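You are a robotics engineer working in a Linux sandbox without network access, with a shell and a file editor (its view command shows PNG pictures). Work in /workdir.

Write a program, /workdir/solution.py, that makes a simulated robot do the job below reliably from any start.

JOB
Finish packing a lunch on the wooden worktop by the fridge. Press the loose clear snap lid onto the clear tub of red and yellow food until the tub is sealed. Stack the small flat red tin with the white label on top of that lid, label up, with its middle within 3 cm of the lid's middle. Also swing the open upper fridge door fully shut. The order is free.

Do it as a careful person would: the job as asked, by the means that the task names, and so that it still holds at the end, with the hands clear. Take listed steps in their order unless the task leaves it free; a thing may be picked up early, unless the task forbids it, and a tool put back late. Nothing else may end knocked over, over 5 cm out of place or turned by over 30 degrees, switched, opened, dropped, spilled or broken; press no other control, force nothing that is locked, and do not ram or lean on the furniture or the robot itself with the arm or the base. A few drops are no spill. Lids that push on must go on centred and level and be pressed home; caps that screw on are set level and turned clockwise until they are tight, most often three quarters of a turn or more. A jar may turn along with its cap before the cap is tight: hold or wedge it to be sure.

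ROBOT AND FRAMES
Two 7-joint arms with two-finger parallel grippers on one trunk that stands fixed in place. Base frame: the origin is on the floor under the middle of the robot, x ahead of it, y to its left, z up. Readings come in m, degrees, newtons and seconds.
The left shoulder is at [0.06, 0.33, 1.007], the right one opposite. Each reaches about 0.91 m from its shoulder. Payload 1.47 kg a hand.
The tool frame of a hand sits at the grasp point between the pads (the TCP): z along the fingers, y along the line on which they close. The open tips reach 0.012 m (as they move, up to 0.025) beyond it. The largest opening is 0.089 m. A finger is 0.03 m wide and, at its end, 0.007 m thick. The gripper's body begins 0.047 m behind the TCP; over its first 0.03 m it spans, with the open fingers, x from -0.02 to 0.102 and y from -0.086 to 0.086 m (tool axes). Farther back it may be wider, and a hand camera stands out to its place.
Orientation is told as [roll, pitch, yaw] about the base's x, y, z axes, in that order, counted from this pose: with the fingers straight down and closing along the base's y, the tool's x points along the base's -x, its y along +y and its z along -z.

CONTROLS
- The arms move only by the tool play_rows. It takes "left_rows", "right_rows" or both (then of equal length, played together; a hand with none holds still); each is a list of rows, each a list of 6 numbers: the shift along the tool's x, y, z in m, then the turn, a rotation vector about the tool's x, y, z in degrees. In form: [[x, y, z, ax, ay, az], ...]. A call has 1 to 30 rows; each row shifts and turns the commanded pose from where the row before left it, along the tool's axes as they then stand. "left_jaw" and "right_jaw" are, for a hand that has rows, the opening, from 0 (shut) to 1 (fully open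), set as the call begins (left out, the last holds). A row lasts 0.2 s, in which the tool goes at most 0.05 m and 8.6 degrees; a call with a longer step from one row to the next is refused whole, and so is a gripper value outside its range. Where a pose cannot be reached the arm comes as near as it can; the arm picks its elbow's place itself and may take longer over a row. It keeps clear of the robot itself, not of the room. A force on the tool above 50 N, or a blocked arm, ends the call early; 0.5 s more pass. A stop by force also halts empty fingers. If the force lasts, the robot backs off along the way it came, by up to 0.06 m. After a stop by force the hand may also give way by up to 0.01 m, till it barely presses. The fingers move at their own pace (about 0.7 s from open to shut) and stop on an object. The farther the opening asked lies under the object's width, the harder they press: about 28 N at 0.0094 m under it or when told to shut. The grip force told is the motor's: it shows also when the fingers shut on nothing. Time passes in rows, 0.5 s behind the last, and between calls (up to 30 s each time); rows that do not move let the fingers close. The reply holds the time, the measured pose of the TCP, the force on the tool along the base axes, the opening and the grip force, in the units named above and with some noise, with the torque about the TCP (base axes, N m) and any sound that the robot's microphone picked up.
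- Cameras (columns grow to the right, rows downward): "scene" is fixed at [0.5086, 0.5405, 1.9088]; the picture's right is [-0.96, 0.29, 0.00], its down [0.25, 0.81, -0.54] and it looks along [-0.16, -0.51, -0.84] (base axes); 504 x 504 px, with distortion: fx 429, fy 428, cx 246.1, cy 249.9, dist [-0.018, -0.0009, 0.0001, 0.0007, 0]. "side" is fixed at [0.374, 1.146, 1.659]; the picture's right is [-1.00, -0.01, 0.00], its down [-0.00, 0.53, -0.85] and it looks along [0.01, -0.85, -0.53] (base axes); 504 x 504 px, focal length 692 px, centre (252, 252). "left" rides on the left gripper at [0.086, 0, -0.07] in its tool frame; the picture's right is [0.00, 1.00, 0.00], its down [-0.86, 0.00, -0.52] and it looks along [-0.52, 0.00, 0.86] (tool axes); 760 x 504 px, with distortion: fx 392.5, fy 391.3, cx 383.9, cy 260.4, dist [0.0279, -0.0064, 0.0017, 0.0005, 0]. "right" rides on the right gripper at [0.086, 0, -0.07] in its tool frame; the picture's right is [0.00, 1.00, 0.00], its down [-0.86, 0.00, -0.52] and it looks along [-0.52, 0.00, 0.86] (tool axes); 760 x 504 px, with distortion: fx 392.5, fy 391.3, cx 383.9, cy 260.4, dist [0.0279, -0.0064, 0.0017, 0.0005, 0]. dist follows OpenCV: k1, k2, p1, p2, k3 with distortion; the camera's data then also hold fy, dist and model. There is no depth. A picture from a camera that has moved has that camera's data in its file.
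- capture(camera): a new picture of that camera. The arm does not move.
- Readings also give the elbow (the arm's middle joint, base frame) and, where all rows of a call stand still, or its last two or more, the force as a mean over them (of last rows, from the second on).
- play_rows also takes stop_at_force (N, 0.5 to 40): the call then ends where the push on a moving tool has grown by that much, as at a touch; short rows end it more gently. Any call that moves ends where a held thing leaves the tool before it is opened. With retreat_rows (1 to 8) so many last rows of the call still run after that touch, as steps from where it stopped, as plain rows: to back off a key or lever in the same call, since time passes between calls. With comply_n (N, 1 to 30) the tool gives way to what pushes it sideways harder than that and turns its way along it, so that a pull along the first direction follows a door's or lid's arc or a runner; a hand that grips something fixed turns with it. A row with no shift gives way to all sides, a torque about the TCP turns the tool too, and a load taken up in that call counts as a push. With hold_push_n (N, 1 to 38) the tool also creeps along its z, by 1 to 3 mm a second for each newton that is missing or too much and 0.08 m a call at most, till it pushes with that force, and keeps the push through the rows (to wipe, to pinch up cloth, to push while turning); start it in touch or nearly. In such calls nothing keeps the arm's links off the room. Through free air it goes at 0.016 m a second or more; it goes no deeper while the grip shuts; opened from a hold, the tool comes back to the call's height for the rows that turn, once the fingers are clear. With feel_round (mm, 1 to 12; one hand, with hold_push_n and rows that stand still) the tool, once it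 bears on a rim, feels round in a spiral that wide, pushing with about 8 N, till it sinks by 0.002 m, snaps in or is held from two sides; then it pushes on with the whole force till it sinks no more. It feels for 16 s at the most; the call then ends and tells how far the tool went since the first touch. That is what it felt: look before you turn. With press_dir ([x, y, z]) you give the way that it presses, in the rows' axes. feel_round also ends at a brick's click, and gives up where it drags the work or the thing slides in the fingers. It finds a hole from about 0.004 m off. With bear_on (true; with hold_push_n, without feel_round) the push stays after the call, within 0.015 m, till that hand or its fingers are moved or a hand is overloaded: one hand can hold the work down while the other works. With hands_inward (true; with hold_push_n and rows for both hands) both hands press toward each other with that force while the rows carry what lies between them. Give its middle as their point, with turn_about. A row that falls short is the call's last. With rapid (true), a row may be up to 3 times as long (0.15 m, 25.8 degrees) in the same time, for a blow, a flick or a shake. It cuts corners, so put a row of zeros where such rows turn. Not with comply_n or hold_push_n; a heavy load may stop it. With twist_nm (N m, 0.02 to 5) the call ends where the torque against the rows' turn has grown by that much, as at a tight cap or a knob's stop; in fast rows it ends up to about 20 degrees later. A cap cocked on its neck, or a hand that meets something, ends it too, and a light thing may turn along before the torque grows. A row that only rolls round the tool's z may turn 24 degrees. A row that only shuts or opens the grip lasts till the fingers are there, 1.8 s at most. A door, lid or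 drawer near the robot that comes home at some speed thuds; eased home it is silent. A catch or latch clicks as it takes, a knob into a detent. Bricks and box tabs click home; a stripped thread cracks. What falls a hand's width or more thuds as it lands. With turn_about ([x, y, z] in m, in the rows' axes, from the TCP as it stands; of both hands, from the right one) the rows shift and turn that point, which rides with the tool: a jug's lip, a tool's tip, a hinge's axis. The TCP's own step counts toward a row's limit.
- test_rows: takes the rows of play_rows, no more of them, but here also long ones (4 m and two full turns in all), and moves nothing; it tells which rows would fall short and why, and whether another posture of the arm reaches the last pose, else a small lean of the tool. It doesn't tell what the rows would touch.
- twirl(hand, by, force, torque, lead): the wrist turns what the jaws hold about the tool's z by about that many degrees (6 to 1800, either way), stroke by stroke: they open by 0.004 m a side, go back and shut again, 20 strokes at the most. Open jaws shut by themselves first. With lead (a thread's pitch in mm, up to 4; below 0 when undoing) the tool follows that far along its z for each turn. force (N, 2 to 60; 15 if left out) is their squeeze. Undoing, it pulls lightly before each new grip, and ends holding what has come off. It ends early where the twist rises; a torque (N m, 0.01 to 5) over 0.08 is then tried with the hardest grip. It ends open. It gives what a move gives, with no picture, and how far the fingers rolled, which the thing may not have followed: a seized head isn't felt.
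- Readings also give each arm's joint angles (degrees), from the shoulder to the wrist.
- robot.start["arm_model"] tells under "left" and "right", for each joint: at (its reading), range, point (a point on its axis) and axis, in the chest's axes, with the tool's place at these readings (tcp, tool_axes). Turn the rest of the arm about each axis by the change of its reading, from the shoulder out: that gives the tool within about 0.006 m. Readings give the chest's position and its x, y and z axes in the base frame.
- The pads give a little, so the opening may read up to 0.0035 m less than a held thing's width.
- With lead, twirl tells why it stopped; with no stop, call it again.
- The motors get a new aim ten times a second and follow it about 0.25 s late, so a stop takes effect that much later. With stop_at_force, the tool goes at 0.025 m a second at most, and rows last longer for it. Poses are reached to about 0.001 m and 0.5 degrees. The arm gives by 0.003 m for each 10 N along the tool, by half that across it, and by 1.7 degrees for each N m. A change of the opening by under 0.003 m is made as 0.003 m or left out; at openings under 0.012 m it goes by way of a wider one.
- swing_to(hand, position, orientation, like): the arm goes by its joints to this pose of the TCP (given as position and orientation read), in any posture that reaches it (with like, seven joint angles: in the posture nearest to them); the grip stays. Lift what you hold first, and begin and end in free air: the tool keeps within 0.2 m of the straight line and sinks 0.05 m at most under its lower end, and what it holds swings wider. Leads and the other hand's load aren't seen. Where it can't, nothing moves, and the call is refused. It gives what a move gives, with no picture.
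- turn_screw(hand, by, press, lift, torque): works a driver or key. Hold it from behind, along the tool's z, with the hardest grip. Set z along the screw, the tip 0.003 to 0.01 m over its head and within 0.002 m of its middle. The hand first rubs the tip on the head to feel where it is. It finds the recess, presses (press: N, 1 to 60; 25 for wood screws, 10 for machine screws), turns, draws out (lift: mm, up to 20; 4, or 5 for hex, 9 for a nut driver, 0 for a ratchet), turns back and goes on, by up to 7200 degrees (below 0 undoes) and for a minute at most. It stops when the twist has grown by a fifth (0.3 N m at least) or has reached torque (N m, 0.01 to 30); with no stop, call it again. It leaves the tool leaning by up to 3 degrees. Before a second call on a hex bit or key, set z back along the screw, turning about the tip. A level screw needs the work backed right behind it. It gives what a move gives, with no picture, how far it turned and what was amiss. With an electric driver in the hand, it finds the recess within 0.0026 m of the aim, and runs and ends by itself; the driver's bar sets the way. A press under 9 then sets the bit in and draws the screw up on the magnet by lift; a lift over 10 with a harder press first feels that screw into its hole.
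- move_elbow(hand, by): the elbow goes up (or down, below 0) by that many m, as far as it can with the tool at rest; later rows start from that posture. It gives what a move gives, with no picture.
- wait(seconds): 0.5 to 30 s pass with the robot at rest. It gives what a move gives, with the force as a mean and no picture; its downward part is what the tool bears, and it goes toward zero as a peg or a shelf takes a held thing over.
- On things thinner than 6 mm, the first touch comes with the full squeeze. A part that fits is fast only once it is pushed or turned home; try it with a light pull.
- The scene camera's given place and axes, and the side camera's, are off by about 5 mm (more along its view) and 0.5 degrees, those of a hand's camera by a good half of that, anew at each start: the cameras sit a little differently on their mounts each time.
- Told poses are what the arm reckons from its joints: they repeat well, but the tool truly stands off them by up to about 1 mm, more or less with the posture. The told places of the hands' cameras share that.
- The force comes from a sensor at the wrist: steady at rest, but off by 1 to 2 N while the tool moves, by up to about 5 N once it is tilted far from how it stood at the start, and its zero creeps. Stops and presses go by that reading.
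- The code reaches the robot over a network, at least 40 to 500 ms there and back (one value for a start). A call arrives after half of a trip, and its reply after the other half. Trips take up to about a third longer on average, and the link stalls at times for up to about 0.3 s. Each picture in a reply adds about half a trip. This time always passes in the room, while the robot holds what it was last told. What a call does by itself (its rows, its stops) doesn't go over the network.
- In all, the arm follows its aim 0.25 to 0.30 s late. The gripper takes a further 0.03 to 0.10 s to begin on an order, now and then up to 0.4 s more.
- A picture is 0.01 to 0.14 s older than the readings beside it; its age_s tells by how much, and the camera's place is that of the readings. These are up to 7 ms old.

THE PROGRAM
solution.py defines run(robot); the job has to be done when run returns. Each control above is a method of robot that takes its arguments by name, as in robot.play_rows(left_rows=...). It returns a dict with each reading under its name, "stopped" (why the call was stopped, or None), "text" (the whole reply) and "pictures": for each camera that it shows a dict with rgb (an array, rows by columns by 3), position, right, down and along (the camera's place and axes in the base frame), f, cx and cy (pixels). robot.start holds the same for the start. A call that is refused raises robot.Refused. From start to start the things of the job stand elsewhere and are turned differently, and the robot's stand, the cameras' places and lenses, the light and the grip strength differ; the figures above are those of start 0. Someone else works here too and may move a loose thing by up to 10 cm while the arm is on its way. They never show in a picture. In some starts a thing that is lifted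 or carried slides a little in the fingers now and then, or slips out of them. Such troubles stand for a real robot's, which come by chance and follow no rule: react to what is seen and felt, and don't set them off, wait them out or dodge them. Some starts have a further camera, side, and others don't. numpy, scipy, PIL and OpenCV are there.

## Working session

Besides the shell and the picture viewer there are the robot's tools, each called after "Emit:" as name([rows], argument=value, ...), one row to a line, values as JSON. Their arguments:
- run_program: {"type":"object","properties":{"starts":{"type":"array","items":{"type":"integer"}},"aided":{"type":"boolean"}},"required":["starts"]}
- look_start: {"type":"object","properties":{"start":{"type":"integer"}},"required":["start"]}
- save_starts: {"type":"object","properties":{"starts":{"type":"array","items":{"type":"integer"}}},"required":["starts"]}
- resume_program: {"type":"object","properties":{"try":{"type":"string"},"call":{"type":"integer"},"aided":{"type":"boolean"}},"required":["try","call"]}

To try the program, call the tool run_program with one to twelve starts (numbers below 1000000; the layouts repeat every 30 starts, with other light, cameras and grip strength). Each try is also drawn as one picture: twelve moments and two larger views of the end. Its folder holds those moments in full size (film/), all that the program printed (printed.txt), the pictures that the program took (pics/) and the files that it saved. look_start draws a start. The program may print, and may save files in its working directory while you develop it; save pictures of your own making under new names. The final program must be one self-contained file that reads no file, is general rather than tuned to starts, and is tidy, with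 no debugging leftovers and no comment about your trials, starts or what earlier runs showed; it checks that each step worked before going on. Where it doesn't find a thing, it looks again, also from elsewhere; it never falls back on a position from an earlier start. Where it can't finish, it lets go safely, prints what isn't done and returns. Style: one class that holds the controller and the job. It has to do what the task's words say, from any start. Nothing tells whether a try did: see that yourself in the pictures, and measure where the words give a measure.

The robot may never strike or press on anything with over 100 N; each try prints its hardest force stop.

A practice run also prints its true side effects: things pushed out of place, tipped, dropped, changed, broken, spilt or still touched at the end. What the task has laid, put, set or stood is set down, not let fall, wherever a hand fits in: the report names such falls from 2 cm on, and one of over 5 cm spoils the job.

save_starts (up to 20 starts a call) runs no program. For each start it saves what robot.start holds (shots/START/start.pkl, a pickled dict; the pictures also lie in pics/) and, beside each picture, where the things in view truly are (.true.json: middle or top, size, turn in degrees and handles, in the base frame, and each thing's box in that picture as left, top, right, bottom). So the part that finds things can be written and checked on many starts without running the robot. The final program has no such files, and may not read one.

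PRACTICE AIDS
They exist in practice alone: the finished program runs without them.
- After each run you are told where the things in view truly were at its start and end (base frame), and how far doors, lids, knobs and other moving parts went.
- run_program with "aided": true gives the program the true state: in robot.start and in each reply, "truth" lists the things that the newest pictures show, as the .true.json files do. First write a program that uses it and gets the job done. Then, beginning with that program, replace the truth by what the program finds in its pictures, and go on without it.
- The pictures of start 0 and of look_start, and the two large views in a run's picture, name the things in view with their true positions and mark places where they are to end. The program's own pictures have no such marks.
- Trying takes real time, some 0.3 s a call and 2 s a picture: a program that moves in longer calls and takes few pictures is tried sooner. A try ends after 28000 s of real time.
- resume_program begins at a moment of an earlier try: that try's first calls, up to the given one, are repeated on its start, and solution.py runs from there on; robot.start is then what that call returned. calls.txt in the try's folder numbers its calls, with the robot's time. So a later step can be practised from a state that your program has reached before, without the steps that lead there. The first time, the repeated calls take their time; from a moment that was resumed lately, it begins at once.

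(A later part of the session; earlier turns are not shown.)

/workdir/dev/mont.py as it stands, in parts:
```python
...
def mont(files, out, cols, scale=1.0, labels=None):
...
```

```bash
cd /workdir; ls; ls src dev; wc -l src/*.py dev/*.py; cat src/a_head.py src/b_arm.py
```

```text
dev
pics
runs
shots
solution.py
src
start0
v
dev:
body.py
cam.py
chk.py
data.py
e1.py
e2.py
e3.py
e4.py
e5.py
e6.py
e7.py
e8.py
e9.py
kin.py
lib.py
mont.py
ov.py
runs
shots
summ.py
t1.py
t2.py
t3.py
t4.py
t5.py
t6.py
t7.py
v
w1.py

src:
a_head.py
b_arm.py
c_cam.py
d_see.py
  143 src/a_head.py
  255 src/b_arm.py
   65 src/c_cam.py
  163 src/d_see.py
   21 dev/body.py
   37 dev/cam.py
   17 dev/chk.py
   17 dev/data.py
   22 dev/e1.py
   23 dev/e2.py
   20 dev/e3.py
   13 dev/e4.py
   24 dev/e5.py
   31 dev/e6.py
   15 dev/e7.py
   31 dev/e8.py
   41 dev/e9.py
   29 dev/kin.py
   60 dev/lib.py
   13 dev/mont.py
   22 dev/ov.py
   11 dev/summ.py
   14 dev/t1.py
   15 dev/t2.py
   17 dev/t3.py
    7 dev/t4.py
   40 dev/t5.py
   14 dev/t6.py
    8 dev/t7.py
   27 dev/w1.py
 1215 total
"""Seal the food tub, stack the tin on it and shut the upper fridge door.

The lid is wider than the jaws, so both hands squeeze it between their
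fingertips, carry it, hook one end over the tub's rim and lay it down.
Lengths are in metres and angles in degrees; poses are 4 x 4 matrices.
"""
import itertools

import cv2
import numpy as np
from scipy.ndimage import map_coordinates
from scipy.optimize import least_squares
from scipy.spatial.transform import Rotation

HANDS = ("left", "right")
UP = np.array([0.0, 0.0, 1.0])
DOWN = np.diag([1.0, -1.0, -1.0])
CAMERA_MOUNT = np.array([0.086, 0.0, -0.07])
OPENING = 0.089

# Length, width and height of the things.
SIZE = {
    "lid": (0.180, 0.124, 0.0094),
    "tub": (0.171, 0.118, 0.053),
    "tin": (0.066, 0.046, 0.026),
    "roll": (0.160, 0.050, 0.045),
    "caddy": (0.128, 0.128, 0.074),
}

# What the cameras look for: half length and half width of an outline, its
# corner radius, its level above the thing's foot, and the mix of log red,
# green and blue that is greater inside it than around it.
WARM, PALE, GREEN = (1, 0, -1), (-1, 0, 1), (-1, 1, 0)
OUTLINE = {
    "worktop": (0.2063, 0.3232, 0.03, -0.0007, WARM),
    "lid": (0.0899, 0.0620, 0.03, 0.008, PALE),
    "tub": (0.0807, 0.0554, 0.025, 0.030, WARM),      # the food's surface
    "tin": (0.0301, 0.0214, 0.005, 0.025, PALE),      # the label
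    "roll": (0.080, 0.026, 0.008, 0.024, GREEN),
    "caddy": (0.064, 0.064, 0.025, 0.072, WARM),      # its lid
}

# The furniture's spans in the worktop's frame: origin in the middle of its
# top, x from the front edge toward the hob, y away from the fridge.
WORKTOP_HEIGHT = 0.9
WORKTOP = ((-0.207, 0.207), (-0.324, 0.324), (-0.9, 0.0))
FURNITURE = [
    ((-0.41, 0.4), (-1.07, -0.394), (-0.9, 1.0)),      # fridge
    ((0.20, 0.7), (-0.4, 0.6), (-0.9, 0.14)),          # hob and grill
    ((-1.5, -1.055), (-0.59, 1.2), (0.47, 1.3)),       # wall cupboards
    ((-1.7, -0.955), (-0.59, 1.2), (-0.9, 0.02)),      # counter behind the robot
]
HINGE = (-0.387, -1.0025)
# The door in its own frame: x from the hinge to the free edge, y outward.
DOOR_WIDTH, DOOR_FACE, DOOR_BOTTOM = 0.578, 0.02, -0.225
DOOR = [
    ((0.0, DOOR_WIDTH), (-0.05, DOOR_FACE), (DOOR_BOTTOM, 0.95)),
    ((0.03, 0.55), (-0.16, -0.05), (DOOR_BOTTOM, 0.95)),     # shelves
    ((0.528, 0.558), (DOOR_FACE, 0.088), (-0.15, 0.2)),      # handle
]


def shift(x=0.0, y=0.0, z=0.0):
    pose = np.eye(4)
    pose[:3, 3] = x, y, z
    return pose


def turn(axis, degrees):
    pose = np.eye(4)
    pose[:3, :3] = Rotation.from_euler(axis, degrees, degrees=True).as_matrix()
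    return pose


def flat(x, y, z, yaw):
    return shift(x, y, z) @ turn("z", yaw)


def yaw_of(pose):
    return np.degrees(np.arctan2(pose[..., 1, 0], pose[..., 0, 0]))


def heading(degrees):
    return np.array([np.cos(np.radians(degrees)), np.sin(np.radians(degrees))])


def wrap(degrees, period=360.0):
    return (degrees + period / 2) % period - period / 2


def apply(pose, points):
    return np.asarray(points) @ pose[:3, :3].T + pose[:3, 3]


def tool_pose(numbers):
    """Poses from (x, y, z, the wrist's lean toward x and y, the camera's side)."""
    numbers = np.asarray(numbers, float)
    rows = numbers.reshape(-1, 6)
    lean = Rotation.from_rotvec(np.c_[-rows[:, 4], rows[:, 3], 0 * rows[:, 3]], degrees=True)
    roll = Rotation.from_rotvec(np.outer(rows[:, 5], UP), degrees=True)
    poses = np.tile(np.eye(4), (len(rows), 1, 1))
    poses[:, :3, :3] = (lean * roll).as_matrix() @ DOWN
    poses[:, :3, 3] = rows[:, :3]
    return poses.reshape(numbers.shape[:-1] + (4, 4))


def tool_numbers(pose):
    """The inverse of tool_pose, for one pose."""
    wrist = -pose[:3, 2]
    side = np.hypot(*wrist[:2])
    lean = wrist[:2] / max(side, 1e-9) * np.degrees(np.arctan2(side, wrist[2]))
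    upright = np.linalg.inv(tool_pose([0, 0, 0, *lean, 0]) @ turn("x", 180)) @ pose
    return np.r_[pose[:3, 3], lean, yaw_of(upright)]


def step_between(a, b):
    """The row (shift and rotation vector in a's axes) that leads from a to b."""
    change = np.linalg.inv(a) @ b
    return np.r_[change[:3, 3], Rotation.from_matrix(change[:3, :3]).as_rotvec(degrees=True)]


def stepped(pose, row):
    change = shift(*row[:3])
    change[:3, :3] = Rotation.from_rotvec(row[3:], degrees=True).as_matrix()
    return pose @ change


def block(frame, spans):
    """A box as (pose of its middle, half sizes) from its spans in a frame."""
    spans = np.array(spans, float)
    return frame @ shift(*spans.mean(1)), np.ptp(spans, axis=1) / 2


def tip_reach(opening):
    """How far the fingertips stand beyond the TCP."""
    return float(np.interp(opening, [0, 0.03, 0.0535, 0.07, 0.08, 0.089],
                           [0.0246, 0.0246, 0.0225, 0.0192, 0.016, 0.012]))


class Unfinished(Exception):
    """A step that could not be done."""


class LunchPacker:
    def __init__(self, robot):
        self.robot = robot
        self.state = dict(robot.start)
        self.heard = ""
        self.random = np.random.default_rng(0)
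        self.arms = {hand: self.arm_model(hand) for hand in HANDS}
        self.mount = {camera: np.zeros(6) for camera in HANDS + ("scene", "side")}
        self.worktop = None
        self.door_angle = None
        self.things = {}

    # ------------------------------------------------------------ the arms

    def arm_model(self, hand):
        """Joint axes at the start, and spheres that cover each link."""
        told = self.state["arm_model"][hand]
        chest = shift(*self.state["chest position"])
        chest[:3, :3] = np.array(self.state["chest axes"]).T
        point = apply(chest, told["point"])
        axis = np.array(told["axis"]) @ chest[:3, :3].T
        axis /= np.linalg.norm(axis, axis=1, keepdims=True)
        tool = shift(*told["tcp"])
        tool[:3, :3] = np.array(told["tool_axes"]).T
        tool = chest @ tool
        fore = axis[4] * np.sign(axis[4] @ (point[4] - point[3]))
        upper = point[2] - point[1]
        capsules = [  # link, both ends, radius, number of spheres
            (0, point[0] - 0.25 * UP, point[0], 0.068, 4),
            (1, point[1] - 0.04 * axis[1], point[1] + 0.07 * axis[1], 0.075, 2),
            (2, point[1] + 0.25 * upper + 0.04 * axis[1], point[1] + 0.5 * upper, 0.062, 2),
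            (3, point[1] + 0.7 * upper, point[3], 0.06, 2),
            (4, point[3] - 0.06 * axis[3], point[4] - 0.25 * fore - 0.02 * axis[3], 0.058, 3),
            (5, point[4] - 0.21 * fore, point[4] - 0.16 * fore, 0.052, 2),
            (5, point[4] - 0.1 * fore + 0.03 * axis[5], point[4] + 0.065 * axis[5], 0.048, 3),
            (6, point[4], apply(tool, [0, 0, -0.247]), 0.052, 2),
            (7, apply(tool, [0, 0, -0.2]), apply(tool, [0, 0, -0.12]), 0.044, 3),
        ]
        spheres = [(link, *centre, radius + 0.012) for link, a, b, radius, count in capsules
                   for centre in np.linspace(a, b, count)]
        for *centre, radius in [(0, 0.025, -0.085, 0.033), (0, -0.025, -0.085, 0.033),
                                (0.086, 0, -0.078, 0.025), (0.055, 0, -0.11, 0.018),
                                (-0.05, 0.022, -0.115, 0.027), (-0.05, -0.022, -0.115, 0.027)]:
            spheres.append((7, *apply(tool, centre), radius + 0.005))
        spheres = np.array(spheres)
        return dict(at=np.array(told["at"], float), limits=np.array(told["range"], float),
                    point=point, axis=axis, tool=tool, link=spheres[:, 0].astype(int),
                    centre=spheres[:, 1:4], radius=spheres[:, 4])

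    def links(self, hand, joints):
        """How each link has moved since the start: N x 8 poses for N postures."""
        arm = self.arms[hand]
        angles = np.radians(joints - arm["at"])
        own = np.tile(np.eye(4), angles.shape + (1, 1))
        spin = Rotation.from_rotvec((angles[..., None] * arm["axis"]).reshape(-1, 3))
        own[..., :3, :3] = spin.as_matrix().reshape(angles.shape + (3, 3))
        own[..., :3, 3] = arm["point"] - np.einsum("njab,jb->nja", own[..., :3, :3], arm["point"])
        moved = [np.broadcast_to(np.eye(4), (len(joints), 4, 4))]
        for joint in range(7):
            moved.append(moved[-1] @ own[:, joint])
        return np.stack(moved, 1)

    def follow(self, hand, joints, paths):
        """Postures along N x K poses, and which of the N paths the arm can follow."""
        arm = self.arms[hand]
        joints = np.broadcast_to(joints, (len(paths), 7))
        low, high = arm["limits"].T
        postures, able = [], np.ones(len(paths), bool)
        for goal in paths.transpose(1, 0, 2, 3):
            for _ in range(4):
                moved = self.links(hand, joints)
                tool = moved[:, 7] @ arm["tool"]
                spin = Rotation.from_matrix(goal[:, :3, :3] @ tool[:, :3, :3].transpose(0, 2, 1))
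                error = np.c_[goal[:, :3, 3] - tool[:, :3, 3], 0.3 * spin.as_rotvec()]
                axis = np.einsum("njab,jb->nja", moved[:, :7, :3, :3], arm["axis"])
                point = np.einsum("njab,jb->nja", moved[:, :7, :3, :3], arm["point"]) + moved[:, :7, :3, 3]
                lever = np.concatenate([np.cross(axis, tool[:, None, :3, 3] - point), 0.3 * axis], 2)
                change = np.degrees(lever @ np.linalg.solve(
                    lever.transpose(0, 2, 1) @ lever + 1e-4 * np.eye(6), error[..., None]))[..., 0]
                change /= np.maximum(1, np.abs(change).max(1, keepdims=True) / 20)
                joints = np.clip(joints + change, low, high)
            able &= np.linalg.norm(error, axis=1) < 0.002
            able &= np.minimum(joints - low, high - joints).min(1) > 3
            able &= np.linalg.norm(point[:, 4] - point[:, 1], axis=1) < 0.632
            postures.append(joints)
        return np.stack(postures, 1), able

    def body(self, hand, postures, opening):
        """Spheres (x, y, z, radius) that cover the arm, its fingers last."""
        arm = self.arms[hand]
        moved = self.links(hand, postures.reshape(-1, 7))
        half, tip = opening / 2, tip_reach(opening)
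        fingers = np.array([(x, side * (half + out), z, radius) for side in (-1, 1) for x, out, z, radius in [
            (0, 0.014, tip - 0.072, 0.026), (0, 0.008, tip - 0.043, 0.019),
            (-0.008, 0.004, tip - 0.022, 0.01), (0.008, 0.004, tip - 0.022, 0.01),
            (-0.01, 0.003, tip - 0.005, 0.007), (0, 0.003, tip - 0.005, 0.007),
            (0.01, 0.003, tip - 0.005, 0.007)]])
        link = np.r_[arm["link"], [7] * len(fingers)]
        centre = np.r_[arm["centre"], apply(arm["tool"], fingers[:, :3])]
        moved = moved[:, link]
        centre = np.einsum("nsab,sb->nsa", moved[..., :3, :3], centre) + moved[..., :3, 3]
        radius = np.broadcast_to(np.r_[arm["radius"], fingers[:, 3]], centre.shape[:2])
        return np.dstack([centre, radius]).reshape(postures.shape[:-1] + (-1, 4))

    def body_now(self, hand):
        return self.body(hand, self.joints(hand), self.state[hand + "_opening"])

    def door_frame(self, angle):
        """The door's frame; its y axis points out of the outer face."""
        return self.worktop @ flat(*HINGE, 0, 90 + angle)

    def obstacles(self, without=()):
        boxes = [block(self.worktop, spans) for spans in FURNITURE]
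        if "worktop" not in without:
            boxes.append(block(self.worktop, WORKTOP))
        if "door" not in without and self.door_angle is not None:
            boxes += [block(self.door_frame(self.door_angle), spans) for spans in DOOR]
        for name, pose in self.things.items():
            if name not in without:
                boxes.append((pose @ shift(z=SIZE[name][2] / 2), np.array(SIZE[name]) / 2))
        return boxes

    def room_gap(self, body, boxes):
        """The least distance between the boxes and a body, from its upper arm on."""
        body = body[..., np.sum(self.arms["left"]["link"] <= 1):, :]
        gap = np.full(body.shape[:-1], np.inf)
        for pose, half in boxes:
            out = np.abs((body[..., :3] - pose[:3, 3]) @ pose[:3, :3]) - half
            gap = np.minimum(gap, np.linalg.norm(np.maximum(out, 0), axis=-1) + np.minimum(out.max(-1), 0))
        return (gap - body[..., 3]).min(-1)

    @staticmethod
    def body_gap(a, b):
        """The least distance between two bodies."""
        square = ((a[..., :, None, :3] ** 2).sum(-1) + (b[..., None, :, :3] ** 2).sum(-1)
                  - 2 * a[..., :3] @ np.swapaxes(b[..., :3], -1, -2))
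        return (np.sqrt(np.maximum(square, 0)) - a[..., :, None, 3] - b[..., None, :, 3]).min((-1, -2))

    def own_gap(self, hand, body):
        """The least distance from a hand to its own arm's column and upper arm."""
        link = self.arms[hand]["link"]
        return self.body_gap(body[..., :np.sum(link <= 2), :], body[..., np.sum(link <= 5):, :])

    # -------------------------------------------------------------- moving

    def pose(self, hand):
        pose = shift(*self.state[hand + "_position"])
        spin = Rotation.from_euler("xyz", self.state[hand + "_orientation"], degrees=True)
        pose[:3, :3] = spin.as_matrix() @ np.diag([-1.0, 1.0, -1.0])
        return pose

    def joints(self, hand):
        return np.array(self.state[hand + "_joint angles"], float)

    def force(self, hand):
        return np.array(self.state[hand + "_contact_force"], float)

    def call(self, control, **arguments):
        """Runs a control, keeps its readings and tells why it stopped, if it did."""
        reply = getattr(self.robot, control)(**arguments)
        self.state.update(reply)
        self.heard += str(reply.get("heard") or "")
        return reply["stopped"]

    def move(self, paths, stride=0.04, jaws=None, rest=1, **options):
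        """Takes each hand through its list of poses, the hands keeping step."""
        last = {hand: self.pose(hand) for hand in paths}
        rows = {hand: [] for hand in paths}
        for goals in zip(*paths.values()):
            steps = [step_between(last[hand], goal) for hand, goal in zip(paths, goals)]
            count = max(max(np.linalg.norm(step[:3]) / stride, np.linalg.norm(step[3:]) / 8) for step in steps)
            count = max(1, int(np.ceil(count)))
            for hand, step in zip(paths, steps):
                way = [stepped(last[hand], step * k / count) for k in range(count + 1)]
                rows[hand] += [step_between(a, b).tolist() for a, b in zip(way, way[1:])]
                last[hand] = way[-1]
        for hand in paths:
            rows[hand] += [[0.0] * 6] * rest
        options.update({hand + "_jaw": float(opening / OPENING) for hand, opening in (jaws or {}).items()})
        for first in range(0, len(rows[hand]), 30):
            stopped = self.call("play_rows", **options,
                                **{hand + "_rows": rows[hand][first:first + 30] for hand in paths})
            if stopped:
                return stopped
        return None

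    def set_jaw(self, hand, opening):
        if abs(self.state[hand + "_opening"] - opening) > 0.002:
            self.move({hand: [self.pose(hand)]}, jaws={hand: opening}, rest=4)

    def routes(self, hand, goal, count):
        """Paths from here to a pose: straight, then over ever wider detours."""
        start, end = tool_numbers(self.pose(hand)), tool_numbers(goal)
        shoulder = self.arms[hand]["point"][1]
        end[5] = start[5] + wrap(end[5] - start[5])
        corners = []
        for k in range(count):
            last = end + [0, 0, 0, 0, 0, -360 * np.sign(end[5] - start[5]) * (k % 2)]
            vias = np.linspace(start, last, 4)
            if k >= 2:
                scale = (k / count) ** 0.5
                for via, near in ((vias[1], start), (vias[2], last)):
                    via += (near - via) * self.random.random(6)
                    via[:2] += (shoulder[:2] - via[:2]) * self.random.uniform(-0.1, 0.5) * scale
                    via[:3] += self.random.normal(0, 0.04, 3) * scale + UP * self.random.uniform(0, 0.15) * scale
                    via[3:5] *= self.random.random()
            corners.append(vias)
        corners = np.array(corners)
        legs = np.abs(np.diff(corners, axis=1))
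        length = np.maximum(np.linalg.norm(legs[..., :3], axis=2) / 0.035, np.linalg.norm(legs[..., 3:], axis=2) / 12)
        share = np.linspace(0, 1, int(np.clip(length.sum(1).max(), 4, 50)) + 1)[1:]
        paths = []
        for vias, leg in zip(corners, length + 1e-6):
            along = np.r_[0, leg.cumsum()] / leg.sum()
            paths.append(np.stack([np.interp(share, along, column) for column in vias.T], 1))
        return tool_pose(np.array(paths)), length.sum(1)

    def find_route(self, hand, goal, then=(), opening=None):
        """A clear path to a pose from which the poses `then` can be followed, or None."""
        other = self.body_now(HANDS[hand == "left"])
        opening = self.state[hand + "_opening"] if opening is None else opening
        boxes = self.obstacles()
        now = self.body_now(hand)
        least = min(0.0, self.room_gap(now, boxes) - 0.002, self.body_gap(now, other) - 0.002)
        for count in (2, 24, 120):
            paths, length = self.routes(hand, goal, count)
            postures, able = self.follow(hand, self.joints(hand), paths)
            if len(then) and able.any():
                able &= self.follow(hand, postures[:, -1], np.tile(then, (count, 1, 1, 1)))[1]
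            if not able.any():
                continue
            body = self.body(hand, postures[able], opening)
            gaps = np.minimum(self.room_gap(body, boxes), self.body_gap(body, other))
            gaps = np.minimum(gaps, self.own_gap(hand, body) + 0.02)
            gap = gaps.min(1)
            wanted = min(0.025, gaps[:, -1].max(), self.room_gap(now, boxes), self.body_gap(now, other)) - 0.003
            best = np.argmax(np.minimum(gap, wanted) + 0.3 * np.minimum(gaps, 0.04).mean(1) - 1e-4 * length[able])
            if gap[best] >= max(wanted, least) or (count == 120 and gap[best] >= least):
                return paths[able][best]
        return None

    def travel(self, hand, *goals, then=()):
        """Goes through free air to the first of the poses that can be reached."""
        for goal in goals:
            for _ in range(3):
                route = self.find_route(hand, goal, then)
                if route is None:
                    break
                if self.move({hand: route}, stride=0.045):
                    raise Unfinished(f"the {hand} arm met something on its way")
                miss = step_between(self.pose(hand), goal)
                if np.linalg.norm(miss[:3]) < 0.004 and np.linalg.norm(miss[3:]) < 2:
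                    return True
        return False
```

```bash
cd /workdir; cat src/c_cam.py src/d_see.py
```

```text
    # ------------------------------------------------------------- cameras

    def camera_pose(self, picture, mount=None):
        """Where a picture was taken from, with the camera's mount corrected."""
        pose = shift(*picture["position"])
        pose[:3, :3] = np.array([picture["right"], picture["down"], picture["along"]]).T
        return stepped(pose, self.mount[picture["camera"]] if mount is None else mount)

    @staticmethod
    def lens(picture):
        matrix = np.array([[picture["f"], 0, picture["cx"]],
                           [0, picture.get("fy", picture["f"]), picture["cy"]], [0, 0, 1.0]])
        return matrix, np.array(picture.get("dist", [0] * 5), float)

    def project(self, picture, points):
        """The pixels (column, row) of points; far outside for those out of view."""
        local = apply(np.linalg.inv(self.camera_pose(picture)), points)
        x, y = np.moveaxis(local[..., :2] / np.maximum(local[..., 2:], 1e-3), -1, 0)
        matrix, (k1, k2, p1, p2, k3) = self.lens(picture)
        square = np.minimum(x * x + y * y, 3.0)
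        radial = 1 + square * (k1 + square * (k2 + square * k3))
        bent = np.stack([x * radial + 2 * p1 * x * y + p2 * (square + 2 * x * x),
                         y * radial + 2 * p2 * x * y + p1 * (square + 2 * y * y)], -1)
        pixels = bent * np.diag(matrix)[:2] + matrix[:2, 2]
        pixels[local[..., 2] < 0.01] = -1e4
        return np.clip(pixels, -1e4, 1e4)

    def sample(self, picture, layer, points):
        """A layer's values where points appear; NaN where they are hidden."""
        where = np.moveaxis(self.project(picture, points), -1, 0)[::-1]
        values = map_coordinates(layer, where, order=1)
        return np.where(map_coordinates(picture["clear"], where, order=0) > 0, values, np.nan)

    def prepare(self, camera, picture):
        """Adds to a picture where the robot hides the view, and its log colours."""
        picture = dict(picture, camera=camera)
        clear = np.zeros(picture["rgb"].shape[:2], np.uint8)
        clear[3:-3, 3:-3] = 1
        inverse = np.linalg.inv(self.camera_pose(picture))
        for hand in HANDS:
            body = self.body_now(hand)
            if hand == camera:
                body = body[self.arms[hand]["link"].size:][::-1]
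                body = np.r_[body, self.body_now(hand)[:np.sum(self.arms[hand]["link"] <= 4)]]
            for (column, row), depth, radius in zip(self.project(picture, body[:, :3]),
                                                    apply(inverse, body[:, :3])[:, 2], body[:, 3]):
                if depth > 0.03:
                    cv2.circle(clear, (int(column), int(row)), int(picture["f"] * radius / depth) + 3, 0, -1)
        picture["clear"] = clear
        picture["log"] = np.log(cv2.GaussianBlur(picture["rgb"].astype(np.float32), (0, 0), 0.7) + 10)
        return picture

    def capture(self, camera):
        return self.prepare(camera, self.robot.capture(camera=camera)["pictures"][camera])

    def viewpoint(self, spot, side, distance, slant):
        """The tool pose whose camera stands on one side of a spot and looks at it.

        `slant` is the angle of the line of sight from the vertical; the spot
        appears above the picture's middle, clear of the fingers.
        """
        pose = tool_pose([0, 0, 0, *((slant - 24) * heading(side)), side])
        sight = np.r_[np.sin(np.radians(slant)) * heading(side), np.cos(np.radians(slant))]
        return shift(*(spot + distance * sight - pose[:3, :3] @ CAMERA_MOUNT)) @ pose

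    # -------------------------------------------------------------- seeing

    @staticmethod
    def layer(picture, mix):
        if mix not in picture:
            picture[mix] = picture["log"] @ np.array(mix, np.float32)
        return picture[mix]

    def beside_wood(self, picture):
        """A picture's log colours, counted from those of the worktop's wood."""
        if "wood" not in picture:
            spots = apply(self.worktop, np.mgrid[-0.19:0.19:20j, -0.3:0.3:30j, 0:0:1j].reshape(3, -1).T)
            colours = np.stack([self.sample(picture, picture["log"][..., k], spots) for k in range(3)], 1)
            colours = colours[np.isfinite(colours[:, 0])]
            picture["wood"] = np.median(colours if len(colours) > 20 else picture["log"].reshape(-1, 3), axis=0)
        return picture["log"] - picture["wood"]

    def marker(self, name, picture):
        """The pixels whose colour tells a thing from the others, and the share it has of them."""
        colour = self.beside_wood(picture)
        light, warm, red = colour.mean(2), colour @ WARM, -(colour @ GREEN)
        if name == "tin":
            paper = cv2.morphologyEx(light, cv2.MORPH_CLOSE, np.ones((9, 9), np.uint8))
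            return (paper - light > 0.3) & (paper > -0.6) & (warm < -0.15) & (np.abs(red) < 0.3), 0.06
        return {"lid": ((warm < -0.08) & (light > -0.8) & (red > -0.4), 0.7),
                "tub": (red > 0.3, 0.2),
                "roll": (red < -0.5, 0.7),
                "caddy": ((warm > 0.25) & (red < 0.3), 0.7)}[name]

    @staticmethod
    def grid(name, middle, reach, cell):
        """Points at an outline's level that hold it wherever it is within reach."""
        count = int((np.hypot(*OUTLINE[name][:2]) + reach) / cell) + 6
        span = np.arange(-count, count + 1) * cell
        return np.stack(np.meshgrid(span, span, [OUTLINE[name][3]]), -1)[:, :, 0] + middle

    def top_view(self, pictures, layers, grid):
        """The mean of the pictures' layers on a grid; zero where none of them shows it."""
        values = np.array([self.sample(picture, layer.astype(np.float32), grid)
                           for picture, layer in zip(pictures, layers)])
        return np.nansum(values, 0) / np.maximum(np.isfinite(values).sum(0), 1)

    @staticmethod
    def best_match(name, field, grid, shape, weight=None):
        """Slides an outline over a map of the grid: its best pose and score.

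        `shape` turns the distances from the outline, in cells, into the template.
        """
        length, width, corner, level, _ = OUTLINE[name]
        cell = grid[0, 1, 0] - grid[0, 0, 0]
        rim = int(np.hypot(length, width) / cell) + 5
        near = np.stack(np.meshgrid(*[np.arange(-rim, rim + 1) * cell] * 2), -1)
        weight = 1.0 if weight is None else weight[rim:-rim, rim:-rim]
        best = (None, -1.0)
        for yaw in np.arange(0, 180, np.degrees(1.5 / rim)):
            out = np.abs(near @ turn("z", yaw)[:2, :2]) - [length - corner, width - corner]
            distance = np.linalg.norm(np.maximum(out, 0), axis=-1) + np.minimum(out.max(-1), 0) - corner
            template = shape(distance / cell).astype(np.float32)
            scores = cv2.matchTemplate(field.astype(np.float32), template, cv2.TM_CCORR) * weight
            _, score, _, (column, row) = cv2.minMaxLoc(scores / np.linalg.norm(template, axis=-1).sum())
            if score > best[1]:
                best = (flat(*(grid[row + rim, column + rim] - level * UP), yaw), score)
        return best

    def search_worktop(self, pictures):
        """The worktop as a patch of wood, which is warmer in colour than the white arms."""
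        layers = []
        for picture in pictures:
            if self.worktop is None:
                arms = np.concatenate([self.body_now(hand)[4:18, :3] for hand in HANDS])
                picture = dict(picture, clear=np.ones_like(picture["clear"])), picture
                white = np.nanmedian([self.sample(picture[0], picture[1]["log"][..., k], arms) for k in range(3)], axis=1)
                colour = picture[1]["log"] - white - [0.0, -0.25, -0.55]
            else:
                colour = self.beside_wood(picture)
            layers.append(np.clip(np.minimum(colour @ WARM + 0.22, colour.mean(2) + 1.0) / 0.1, -1, 1))
        grid = self.grid("worktop", [0.5, 0.1, WORKTOP_HEIGHT], 0.4, 0.008)
        pose, score = self.best_match("worktop", self.top_view(pictures, layers, grid), grid,
                                      lambda distance: np.where(distance < 0, 1.0, -1.0 * (distance < 5))[..., None])
        return (pose if pose[:2, 0] @ pose[:2, 3] > 0 else pose @ turn("z", 180)), score

    def search(self, name, pictures, middle, reach):
        """The pose near `middle` at which a thing fits best, and how well (up to 1)."""
        grid = self.grid(name, middle, reach, 0.003)
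        slopes, seen = 0, 0
        for picture in pictures:
            values = self.sample(picture, self.layer(picture, OUTLINE[name][4]), grid)
            slope = np.stack(np.gradient(cv2.GaussianBlur(values, (3, 3), 0)), -1)
            valid = np.isfinite(slope).all(-1, keepdims=True)
            slope = np.where(valid, slope, 0)
            size = np.linalg.norm(slope, axis=-1, keepdims=True)
            slopes = slopes + slope * size / (size ** 2 + 0.02 ** 2)
            seen = seen + valid
        marks, shares = zip(*[self.marker(name, picture) for picture in pictures])
        across = int(OUTLINE[name][1] / 0.003) * 2 - 1
        weight = cv2.blur(self.top_view(pictures, marks, grid), (across, across)) / shares[0]
        return self.best_match(name, slopes / np.maximum(seen, 1), grid,
                               lambda distance: np.stack(np.gradient(np.tanh(-distance)), -1), np.minimum(weight, 1))

    def edges(self, name, pose, picture, reach):
        """Rays to where an outline's straight sides appear, with their normals and places on it."""
        length, width, corner, level, mix = OUTLINE[name]
        along = np.linspace(-1, 1, 25)
        points = np.concatenate([np.c_[0 * along + side * length, along * (width - corner)] for side in (-1, 1)]
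                                + [np.c_[along * (length - corner), 0 * along + side * width] for side in (-1, 1)])
        normals = np.repeat([[-1.0, 0, 0], [1, 0, 0], [0, -1, 0], [0, 1, 0]], len(along), 0)
        points = np.c_[points, np.full(len(points), level)]
        eye = apply(np.linalg.inv(pose), self.camera_pose(picture)[:3, 3]) - points
        offsets = np.arange(-reach, reach, 0.0004)
        lines = apply(pose, points[:, None] + offsets[:, None] * normals[:, None])
        fall = -np.gradient(self.sample(picture, self.layer(picture, mix), lines), axis=1)
        usable = np.isfinite(fall).all(1) & (eye[:, 2] > 0.03)
        if name in ("tub", "worktop"):  # not where the wall or the side is seen, too
            usable &= (eye * normals).sum(1) < 0.05 * eye[:, 2]
        fall = np.nan_to_num(fall)
        peak = fall.argmax(1)
        weight = np.maximum(fall - 0.5 * fall.max(1, keepdims=True), 0)
        weight *= np.abs(np.arange(len(offsets)) - peak[:, None]) <= 5
        usable &= (fall.max(1) > 0.008) & (peak > 1) & (peak < len(offsets) - 2)
        found = points + (weight @ offsets / np.maximum(weight.sum(1), 1e-9))[:, None] * normals
        rays = apply(np.linalg.inv(self.camera_pose(picture)) @ pose, found[usable])
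        return rays, normals[usable], points[usable]

    def refine(self, poses, pictures, calibrate=None):
        """Fits the outlines of several things to the pictures, and one camera's mount with them.

        Returns their poses and, for each, the share of its outline that was confirmed.
        """
        names, poses = list(poses), dict(poses)
        for reach in (0.012, 0.006, 0.0035):
            found = [(k, picture, *self.edges(name, poses[name], picture, reach))
                     for k, name in enumerate(names) for picture in pictures]

            def misfits(values):
                moves = values[6:].reshape(-1, 4)
                inverse = [np.linalg.inv(poses[name] @ flat(x, y, 0, yaw)) for name, (x, y, yaw, _) in zip(names, moves)]
                eyes = {id(picture): self.camera_pose(picture, values[:6] if picture["camera"] == calibrate else None)
                        for picture in pictures}
                gaps = []
                for k, picture, rays, normals, points in found:
                    eye = inverse[k] @ eyes[id(picture)]
                    sight = rays @ eye[:3, :3].T
                    hits = eye[:3, 3] + sight * ((points[:, 2] - eye[2, 3]) / sight[:, 2])[:, None]
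                    gaps.append(((hits - points) * normals).sum(1) - moves[k, 3])
                return gaps

            def residuals(values):
                gaps = np.concatenate(misfits(values)) / (reach / 7)
                prior = np.r_[[0.003] * 3, [0.35] * 3, [0.02, 0.02, 10, 0.0003] * len(names)]
                return np.r_[0.4 * np.sign(gaps) * np.sqrt(np.log1p(gaps ** 2)), values / prior]

            first = np.r_[self.mount.get(calibrate, np.zeros(6)), np.zeros(4 * len(names))]
            values = least_squares(residuals, first, x_scale="jac", max_nfev=15).x
            gaps = misfits(values)
            for name, (x, y, yaw, _) in zip(names, values[6:].reshape(-1, 4)):
                poses[name] = poses[name] @ flat(x, y, 0, yaw)
            if calibrate:
                self.mount[calibrate] = values[:6]
        confirmed = {name: set() for name in names}
        for (k, _, _, _, points), gap in zip(found, gaps):
            confirmed[names[k]] |= {tuple(point[:2]) for point in points[np.abs(gap) < 0.0012]}
        return poses, {name: len(points) / 100 for name, points in confirmed.items()}
```

```bash
cd /workdir/dev; cat w1.py data.py t2.py t6.py mont.py cam.py
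```

```text
import pickle,time
def run(robot):
    np.set_printoptions(precision=3,suppress=True,linewidth=200)
    s=LunchPacker(robot); T={}
    def upd(o):
        for t in o.get('truth') or []: T[t['name']]=t
    upd(robot.start); log=[]
    def cap(c,tag):
        o=robot.capture(camera=c); upd(o); p=dict(o['pictures'][c]); p.update(camera=c,tag=tag,joints={h:s.joints(h) for h in HANDS},opening={h:s.state[h+'_opening'] for h in HANDS},tool={h:s.pose(h) for h in HANDS}); log.append(p)
    piv=T['fridge door']['pivot']
    s.worktop=flat(piv[0],piv[1],.9,45)@shift(-HINGE[0],-HINGE[1]); s.door_angle=35
    def go(h,*g):
        t=time.time(); ok=s.travel(h,*g); print(h,ok,'%.1fs'%(time.time()-t),tool_numbers(s.pose(h)),s.joints(h)); return ok
    s.set_jaw('left',0); s.set_jaw('right',0)
    if np.linalg.norm(s.pose('right')[:2,3]-[.22,-.35])<.25:
        go('right',tool_pose([.27,-.3,1.17,0,0,180]))
    cap('right','r0')
    mid=apply(s.worktop,[.17,.31,0])
    for side,d,sl in ((225,.40,22),(315,.40,16),(45,.40,4)):
        go('left',s.viewpoint(mid,side,d,sl)); cap('left','over')
    cap('scene','over')
    for n in ('lid','food tub','tea tin'):
        c=np.array(T[n]['centre'])
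        for side in ((45,285) if n!='food tub' else (285,45)):
            if n=='tea tin' and side==285: continue
            if go('left',s.viewpoint(c,side,.22,6),s.viewpoint(c,side,.22,0)): cap('left',n)
    pickle.dump(dict(start={k:v for k,v in robot.start.items()},log=log,truth=T),open('data.pkl','wb'))
import pickle,glob,numpy as np,cv2,sys
sys.path.insert(0,'/workdir/dev')
from mont import mont
def loadall(pat='runs/017_start*'):
    D={}
    for f in glob.glob(pat+'/data.pkl'): D[int(f.split('start')[1].split('/')[0])]=pickle.load(open(f,'rb'))
    return dict(sorted(D.items()))
def src(*parts):
    return ''.join(open(f).read() for f in sorted(glob.glob('/workdir/src/*.py')))
def packer(G,d):
    class R: start=d['start']
    s=G['LunchPacker'](R); T=d['truth']; piv=T['fridge door']['pivot']
    s.worktop=G['flat'](piv[0],piv[1],.9,45)@G['shift'](-G['HINGE'][0],-G['HINGE'][1]); pics=[]
    for p in d['log']:
        for h in ('left','right'): s.state[h+'_joint angles']=p['joints'][h]; s.state[h+'_opening']=p['opening'][h]
        pics.append(s.prepare(p['camera'],p))
    return s,pics
import sys,time; sys.path.insert(0,'dev')
from data import *
from cam import truth
G={}; exec(src(),G); globals().update({k:v for k,v in G.items() if k[0]!='_'})
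np.set_printoptions(precision=3,suppress=True,linewidth=200)
TN={'lid':'lid','tub':'food tub','tin':'tea tin','roll':'bin bag roll','caddy':'caddy lid'}
def err(p,t,per=180): return '%5.1f %5.1f %5.1f'%(*(1000*(p[:2,3]-t['centre'][:2])),wrap(yaw_of(p)-t['yaw'],per))
if __name__=='__main__':
  for st in range(0,40,int(sys.argv[1])):
    class R: start=pickle.load(open(f'shots/{st}/start.pkl','rb'))
    s=LunchPacker(R); T=truth(st); piv=T['fridge door']['pivot']; W=flat(piv[0],piv[1],.9,45)@shift(-HINGE[0],-HINGE[1])
    pics=[s.prepare(c,p) for c,p in R.start['pictures'].items() if c in sys.argv[2]]; t=time.time()
    p,sc=s.search_worktop(pics)
    d=np.linalg.inv(W)@p
    print(st,'%.2f'%sc,d[:2,3],'%.1f'%wrap(yaw_of(d),180))
from t3 import *
for st,d in D.items():
    s,pics=packer(G,d); T=d['truth']; out=[]; t=time.time()
    L=[p for p in pics if p['tag']=='over' and p['camera'] in sys.argv[1]]; W=s.worktop; P={}
    if sys.argv[1]=='left':
        s.worktop=W@flat(.08,-.1,0,25); s.worktop,sc=s.search_worktop(L); out.append('top %.2f'%sc); P['worktop']=s.worktop
    for n in TN:
        p,sc=s.search(n,L,W[:3,3],.36); e=np.linalg.norm(p[:2,3]-T[TN[n]]['centre'][:2])
        if n in ('lid','tub','tin'): P[n]=p
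        out.append('%s %.2f %3.0f %3.0f'%(n,sc,e*1e3,wrap(yaw_of(p)-T[TN[n]]['yaw'],90 if n=='caddy' else 180)))
    print(st,' | '.join(out),'%.1fs'%(time.time()-t))
    if sys.argv[1]=='left':
        P,c=s.refine(P,L,'left'); w=np.linalg.inv(W)@P['worktop']
        print('     ',(s.mount['left']*[1e3,1e3,1e3,1,1,1]).round(1),' | '.join(err(P[n],T[TN[n]]) for n in ('lid','tub','tin')),(w[:2,3]*1e3).round(1),'%.2f'%yaw_of(w),list(c.values()))
import sys, cv2, numpy as np
def mont(files, out, cols, scale=1.0, labels=None):
    ims=[cv2.imread(f) if isinstance(f,str) else f for f in files]
    ims=[cv2.resize(i,None,fx=scale,fy=scale,interpolation=cv2.INTER_AREA if scale<1 else cv2.INTER_CUBIC) for i in ims]
    h=max(i.shape[0] for i in ims); w=max(i.shape[1] for i in ims)
    rows=(len(ims)+cols-1)//cols
    M=np.zeros((rows*h,cols*w,3),np.uint8)
    for k,i in enumerate(ims):
        r,c=divmod(k,cols); M[r*h:r*h+i.shape[0],c*w:c*w+i.shape[1]]=i
        if labels: cv2.putText(M,str(labels[k]),(c*w+4,r*h+16),0,0.55,(0,255,255),2)
    cv2.imwrite(out,M)
if __name__=='__main__':
    mont(sys.argv[4:],sys.argv[1],int(sys.argv[2]),float(sys.argv[3]),labels=[f.split('/')[-1] for f in sys.argv[4:]])
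import numpy as np, cv2, pickle, json, glob
class Cam:
    def __init__(s,p):
        s.rgb=p.get('rgb'); s.o=np.array(p['position'],float)
        s.R=np.array([p['right'],p['down'],p['along']],float)
        s.fx=p['f']; s.fy=p.get('fy',p['f']); s.cx=p['cx']; s.cy=p['cy']; s.d=np.array(p.get('dist',[0]*5),float)
    def proj(s,P):
        q=(np.asarray(P,float)-s.o)@s.R.T
        x=q[...,0]/q[...,2]; y=q[...,1]/q[...,2]; r=x*x+y*y
        k1,k2,p1,p2,k3=s.d; g=1+k1*r+k2*r*r+k3*r**3
        u=s.fx*(x*g+2*p1*x*y+p2*(r+2*x*x))+s.cx; v=s.fy*(y*g+p1*(r+2*y*y)+2*p2*x*y)+s.cy
        bad=(q[...,2]<=0.01)|(r>3)
        return np.stack([np.where(bad,-1e4,u),np.where(bad,-1e4,v)],-1)
    def ray(s,uv):
        uv=np.asarray(uv,float); K=np.array([[s.fx,0,s.cx],[0,s.fy,s.cy],[0,0,1]])
        n=cv2.undistortPoints(uv.reshape(-1,1,2),K,s.d).reshape(-1,2)
        return (np.c_[n,np.ones(len(n))]@s.R).reshape(uv.shape[:-1]+(3,))
    def hit(s,uv,z):
        d=s.ray(uv); return s.o+d*((z-s.o[2])/d[...,2])[...,None]
def load(path):
    p=json.load(open(path.replace('.png','.json'))); p['rgb']=cv2.imread(path)[...,::-1].copy(); return p
U=np.array([1,1,0])/2**.5; V=np.array([-1,1,0])/2**.5
def ortho(c,u0,u1,v0,v1,z,res):
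    us=np.arange(u1,u0,-res); vs=np.arange(v1,v0,-res)
    P=us[:,None,None]*U+vs[None,:,None]*V+np.array([0,0,z])
    m=c.proj(P).astype(np.float32)
    return cv2.remap(c.rgb,m[...,0],m[...,1],cv2.INTER_CUBIC)[...,::-1].copy()
def truth(s):
    th={}
    for f in glob.glob(f'shots/{s}/pics/*.true.json'):
        for t in json.load(open(f))['things']: th[t['name']]=t
    return th
def tri(obs):
    A=np.zeros((3,3)); b=np.zeros(3); rs=[]
    for f,px in obs:
        c=Cam(load(f)); d=c.ray(np.array(px,float)); d/=np.linalg.norm(d); M=np.eye(3)-np.outer(d,d); A+=M; b+=M@c.o; rs.append((M,c.o))
    p=np.linalg.solve(A,b); return p,[float(np.linalg.norm(M@(p-o)).round(4)) for M,o in rs]
```

```bash
cd /workdir/dev; python3 - <<'E'
from mont import mont
mont([f'shots/{s}/pics/000_scene.png' for s in (0,4,6,20,21,9)],'v/a.png',3,1.0,labels=[0,4,6,20,21,9])
E
cat t3.py; ls shots/0/pics
```

```text
from t2 import *
D=loadall()
def init(s,T): return {n:flat(*T[TN[n]]['centre'][:2],.9,T[TN[n]]['yaw']) for n in ('lid','tub','tin')}
if __name__=='__main__':
  acc={}
  for st,d in D.items():
    s,pics=packer(G,d); T=d['truth']; L=[p for p in pics if p['camera']=='left']; t=time.time()
    P,c=s.refine(init(s,T),L,'left'); names,found,gaps,vals=s.debug
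    print(st,s.mount['left']*[1e3,1e3,1e3,1,1,1],'|',' | '.join(err(P[n],T[TN[n]]) for n in P),vals[6:].reshape(-1,4)[:,3]*1e3,'rms %.2f'%(1e3*np.median(np.abs(np.concatenate(gaps)))*1.48),'%.1fs'%(time.time()-t))
    W=s.worktop@shift(.205,.325)
    for p in L:
        for n,pose in list(P.items())+[('worktop',W)]:
            rays,nor,pts=s.edges(n,pose,p,.004 if n!='worktop' else .03)
            if not len(rays): continue
            loc=apply(np.linalg.inv(pose)@s.camera_pose(p),rays); eye=apply(np.linalg.inv(pose),s.camera_pose(p)[:3,3])-pts
            acc.setdefault(n,[]).append(np.c_[((loc-pts)*nor).sum(1),nor[:,:2],pts[:,:2],(eye*nor).sum(1)/eye[:,2],eye[:,2]])
  pickle.dump(acc,open('v/acc.pkl','wb'))
000_left.json
000_left.png
000_left.true.json
000_right.json
000_right.png
000_right.true.json
000_scene.json
000_scene.png
000_scene.true.json
000_side.json
000_side.png
000_side.true.json
```

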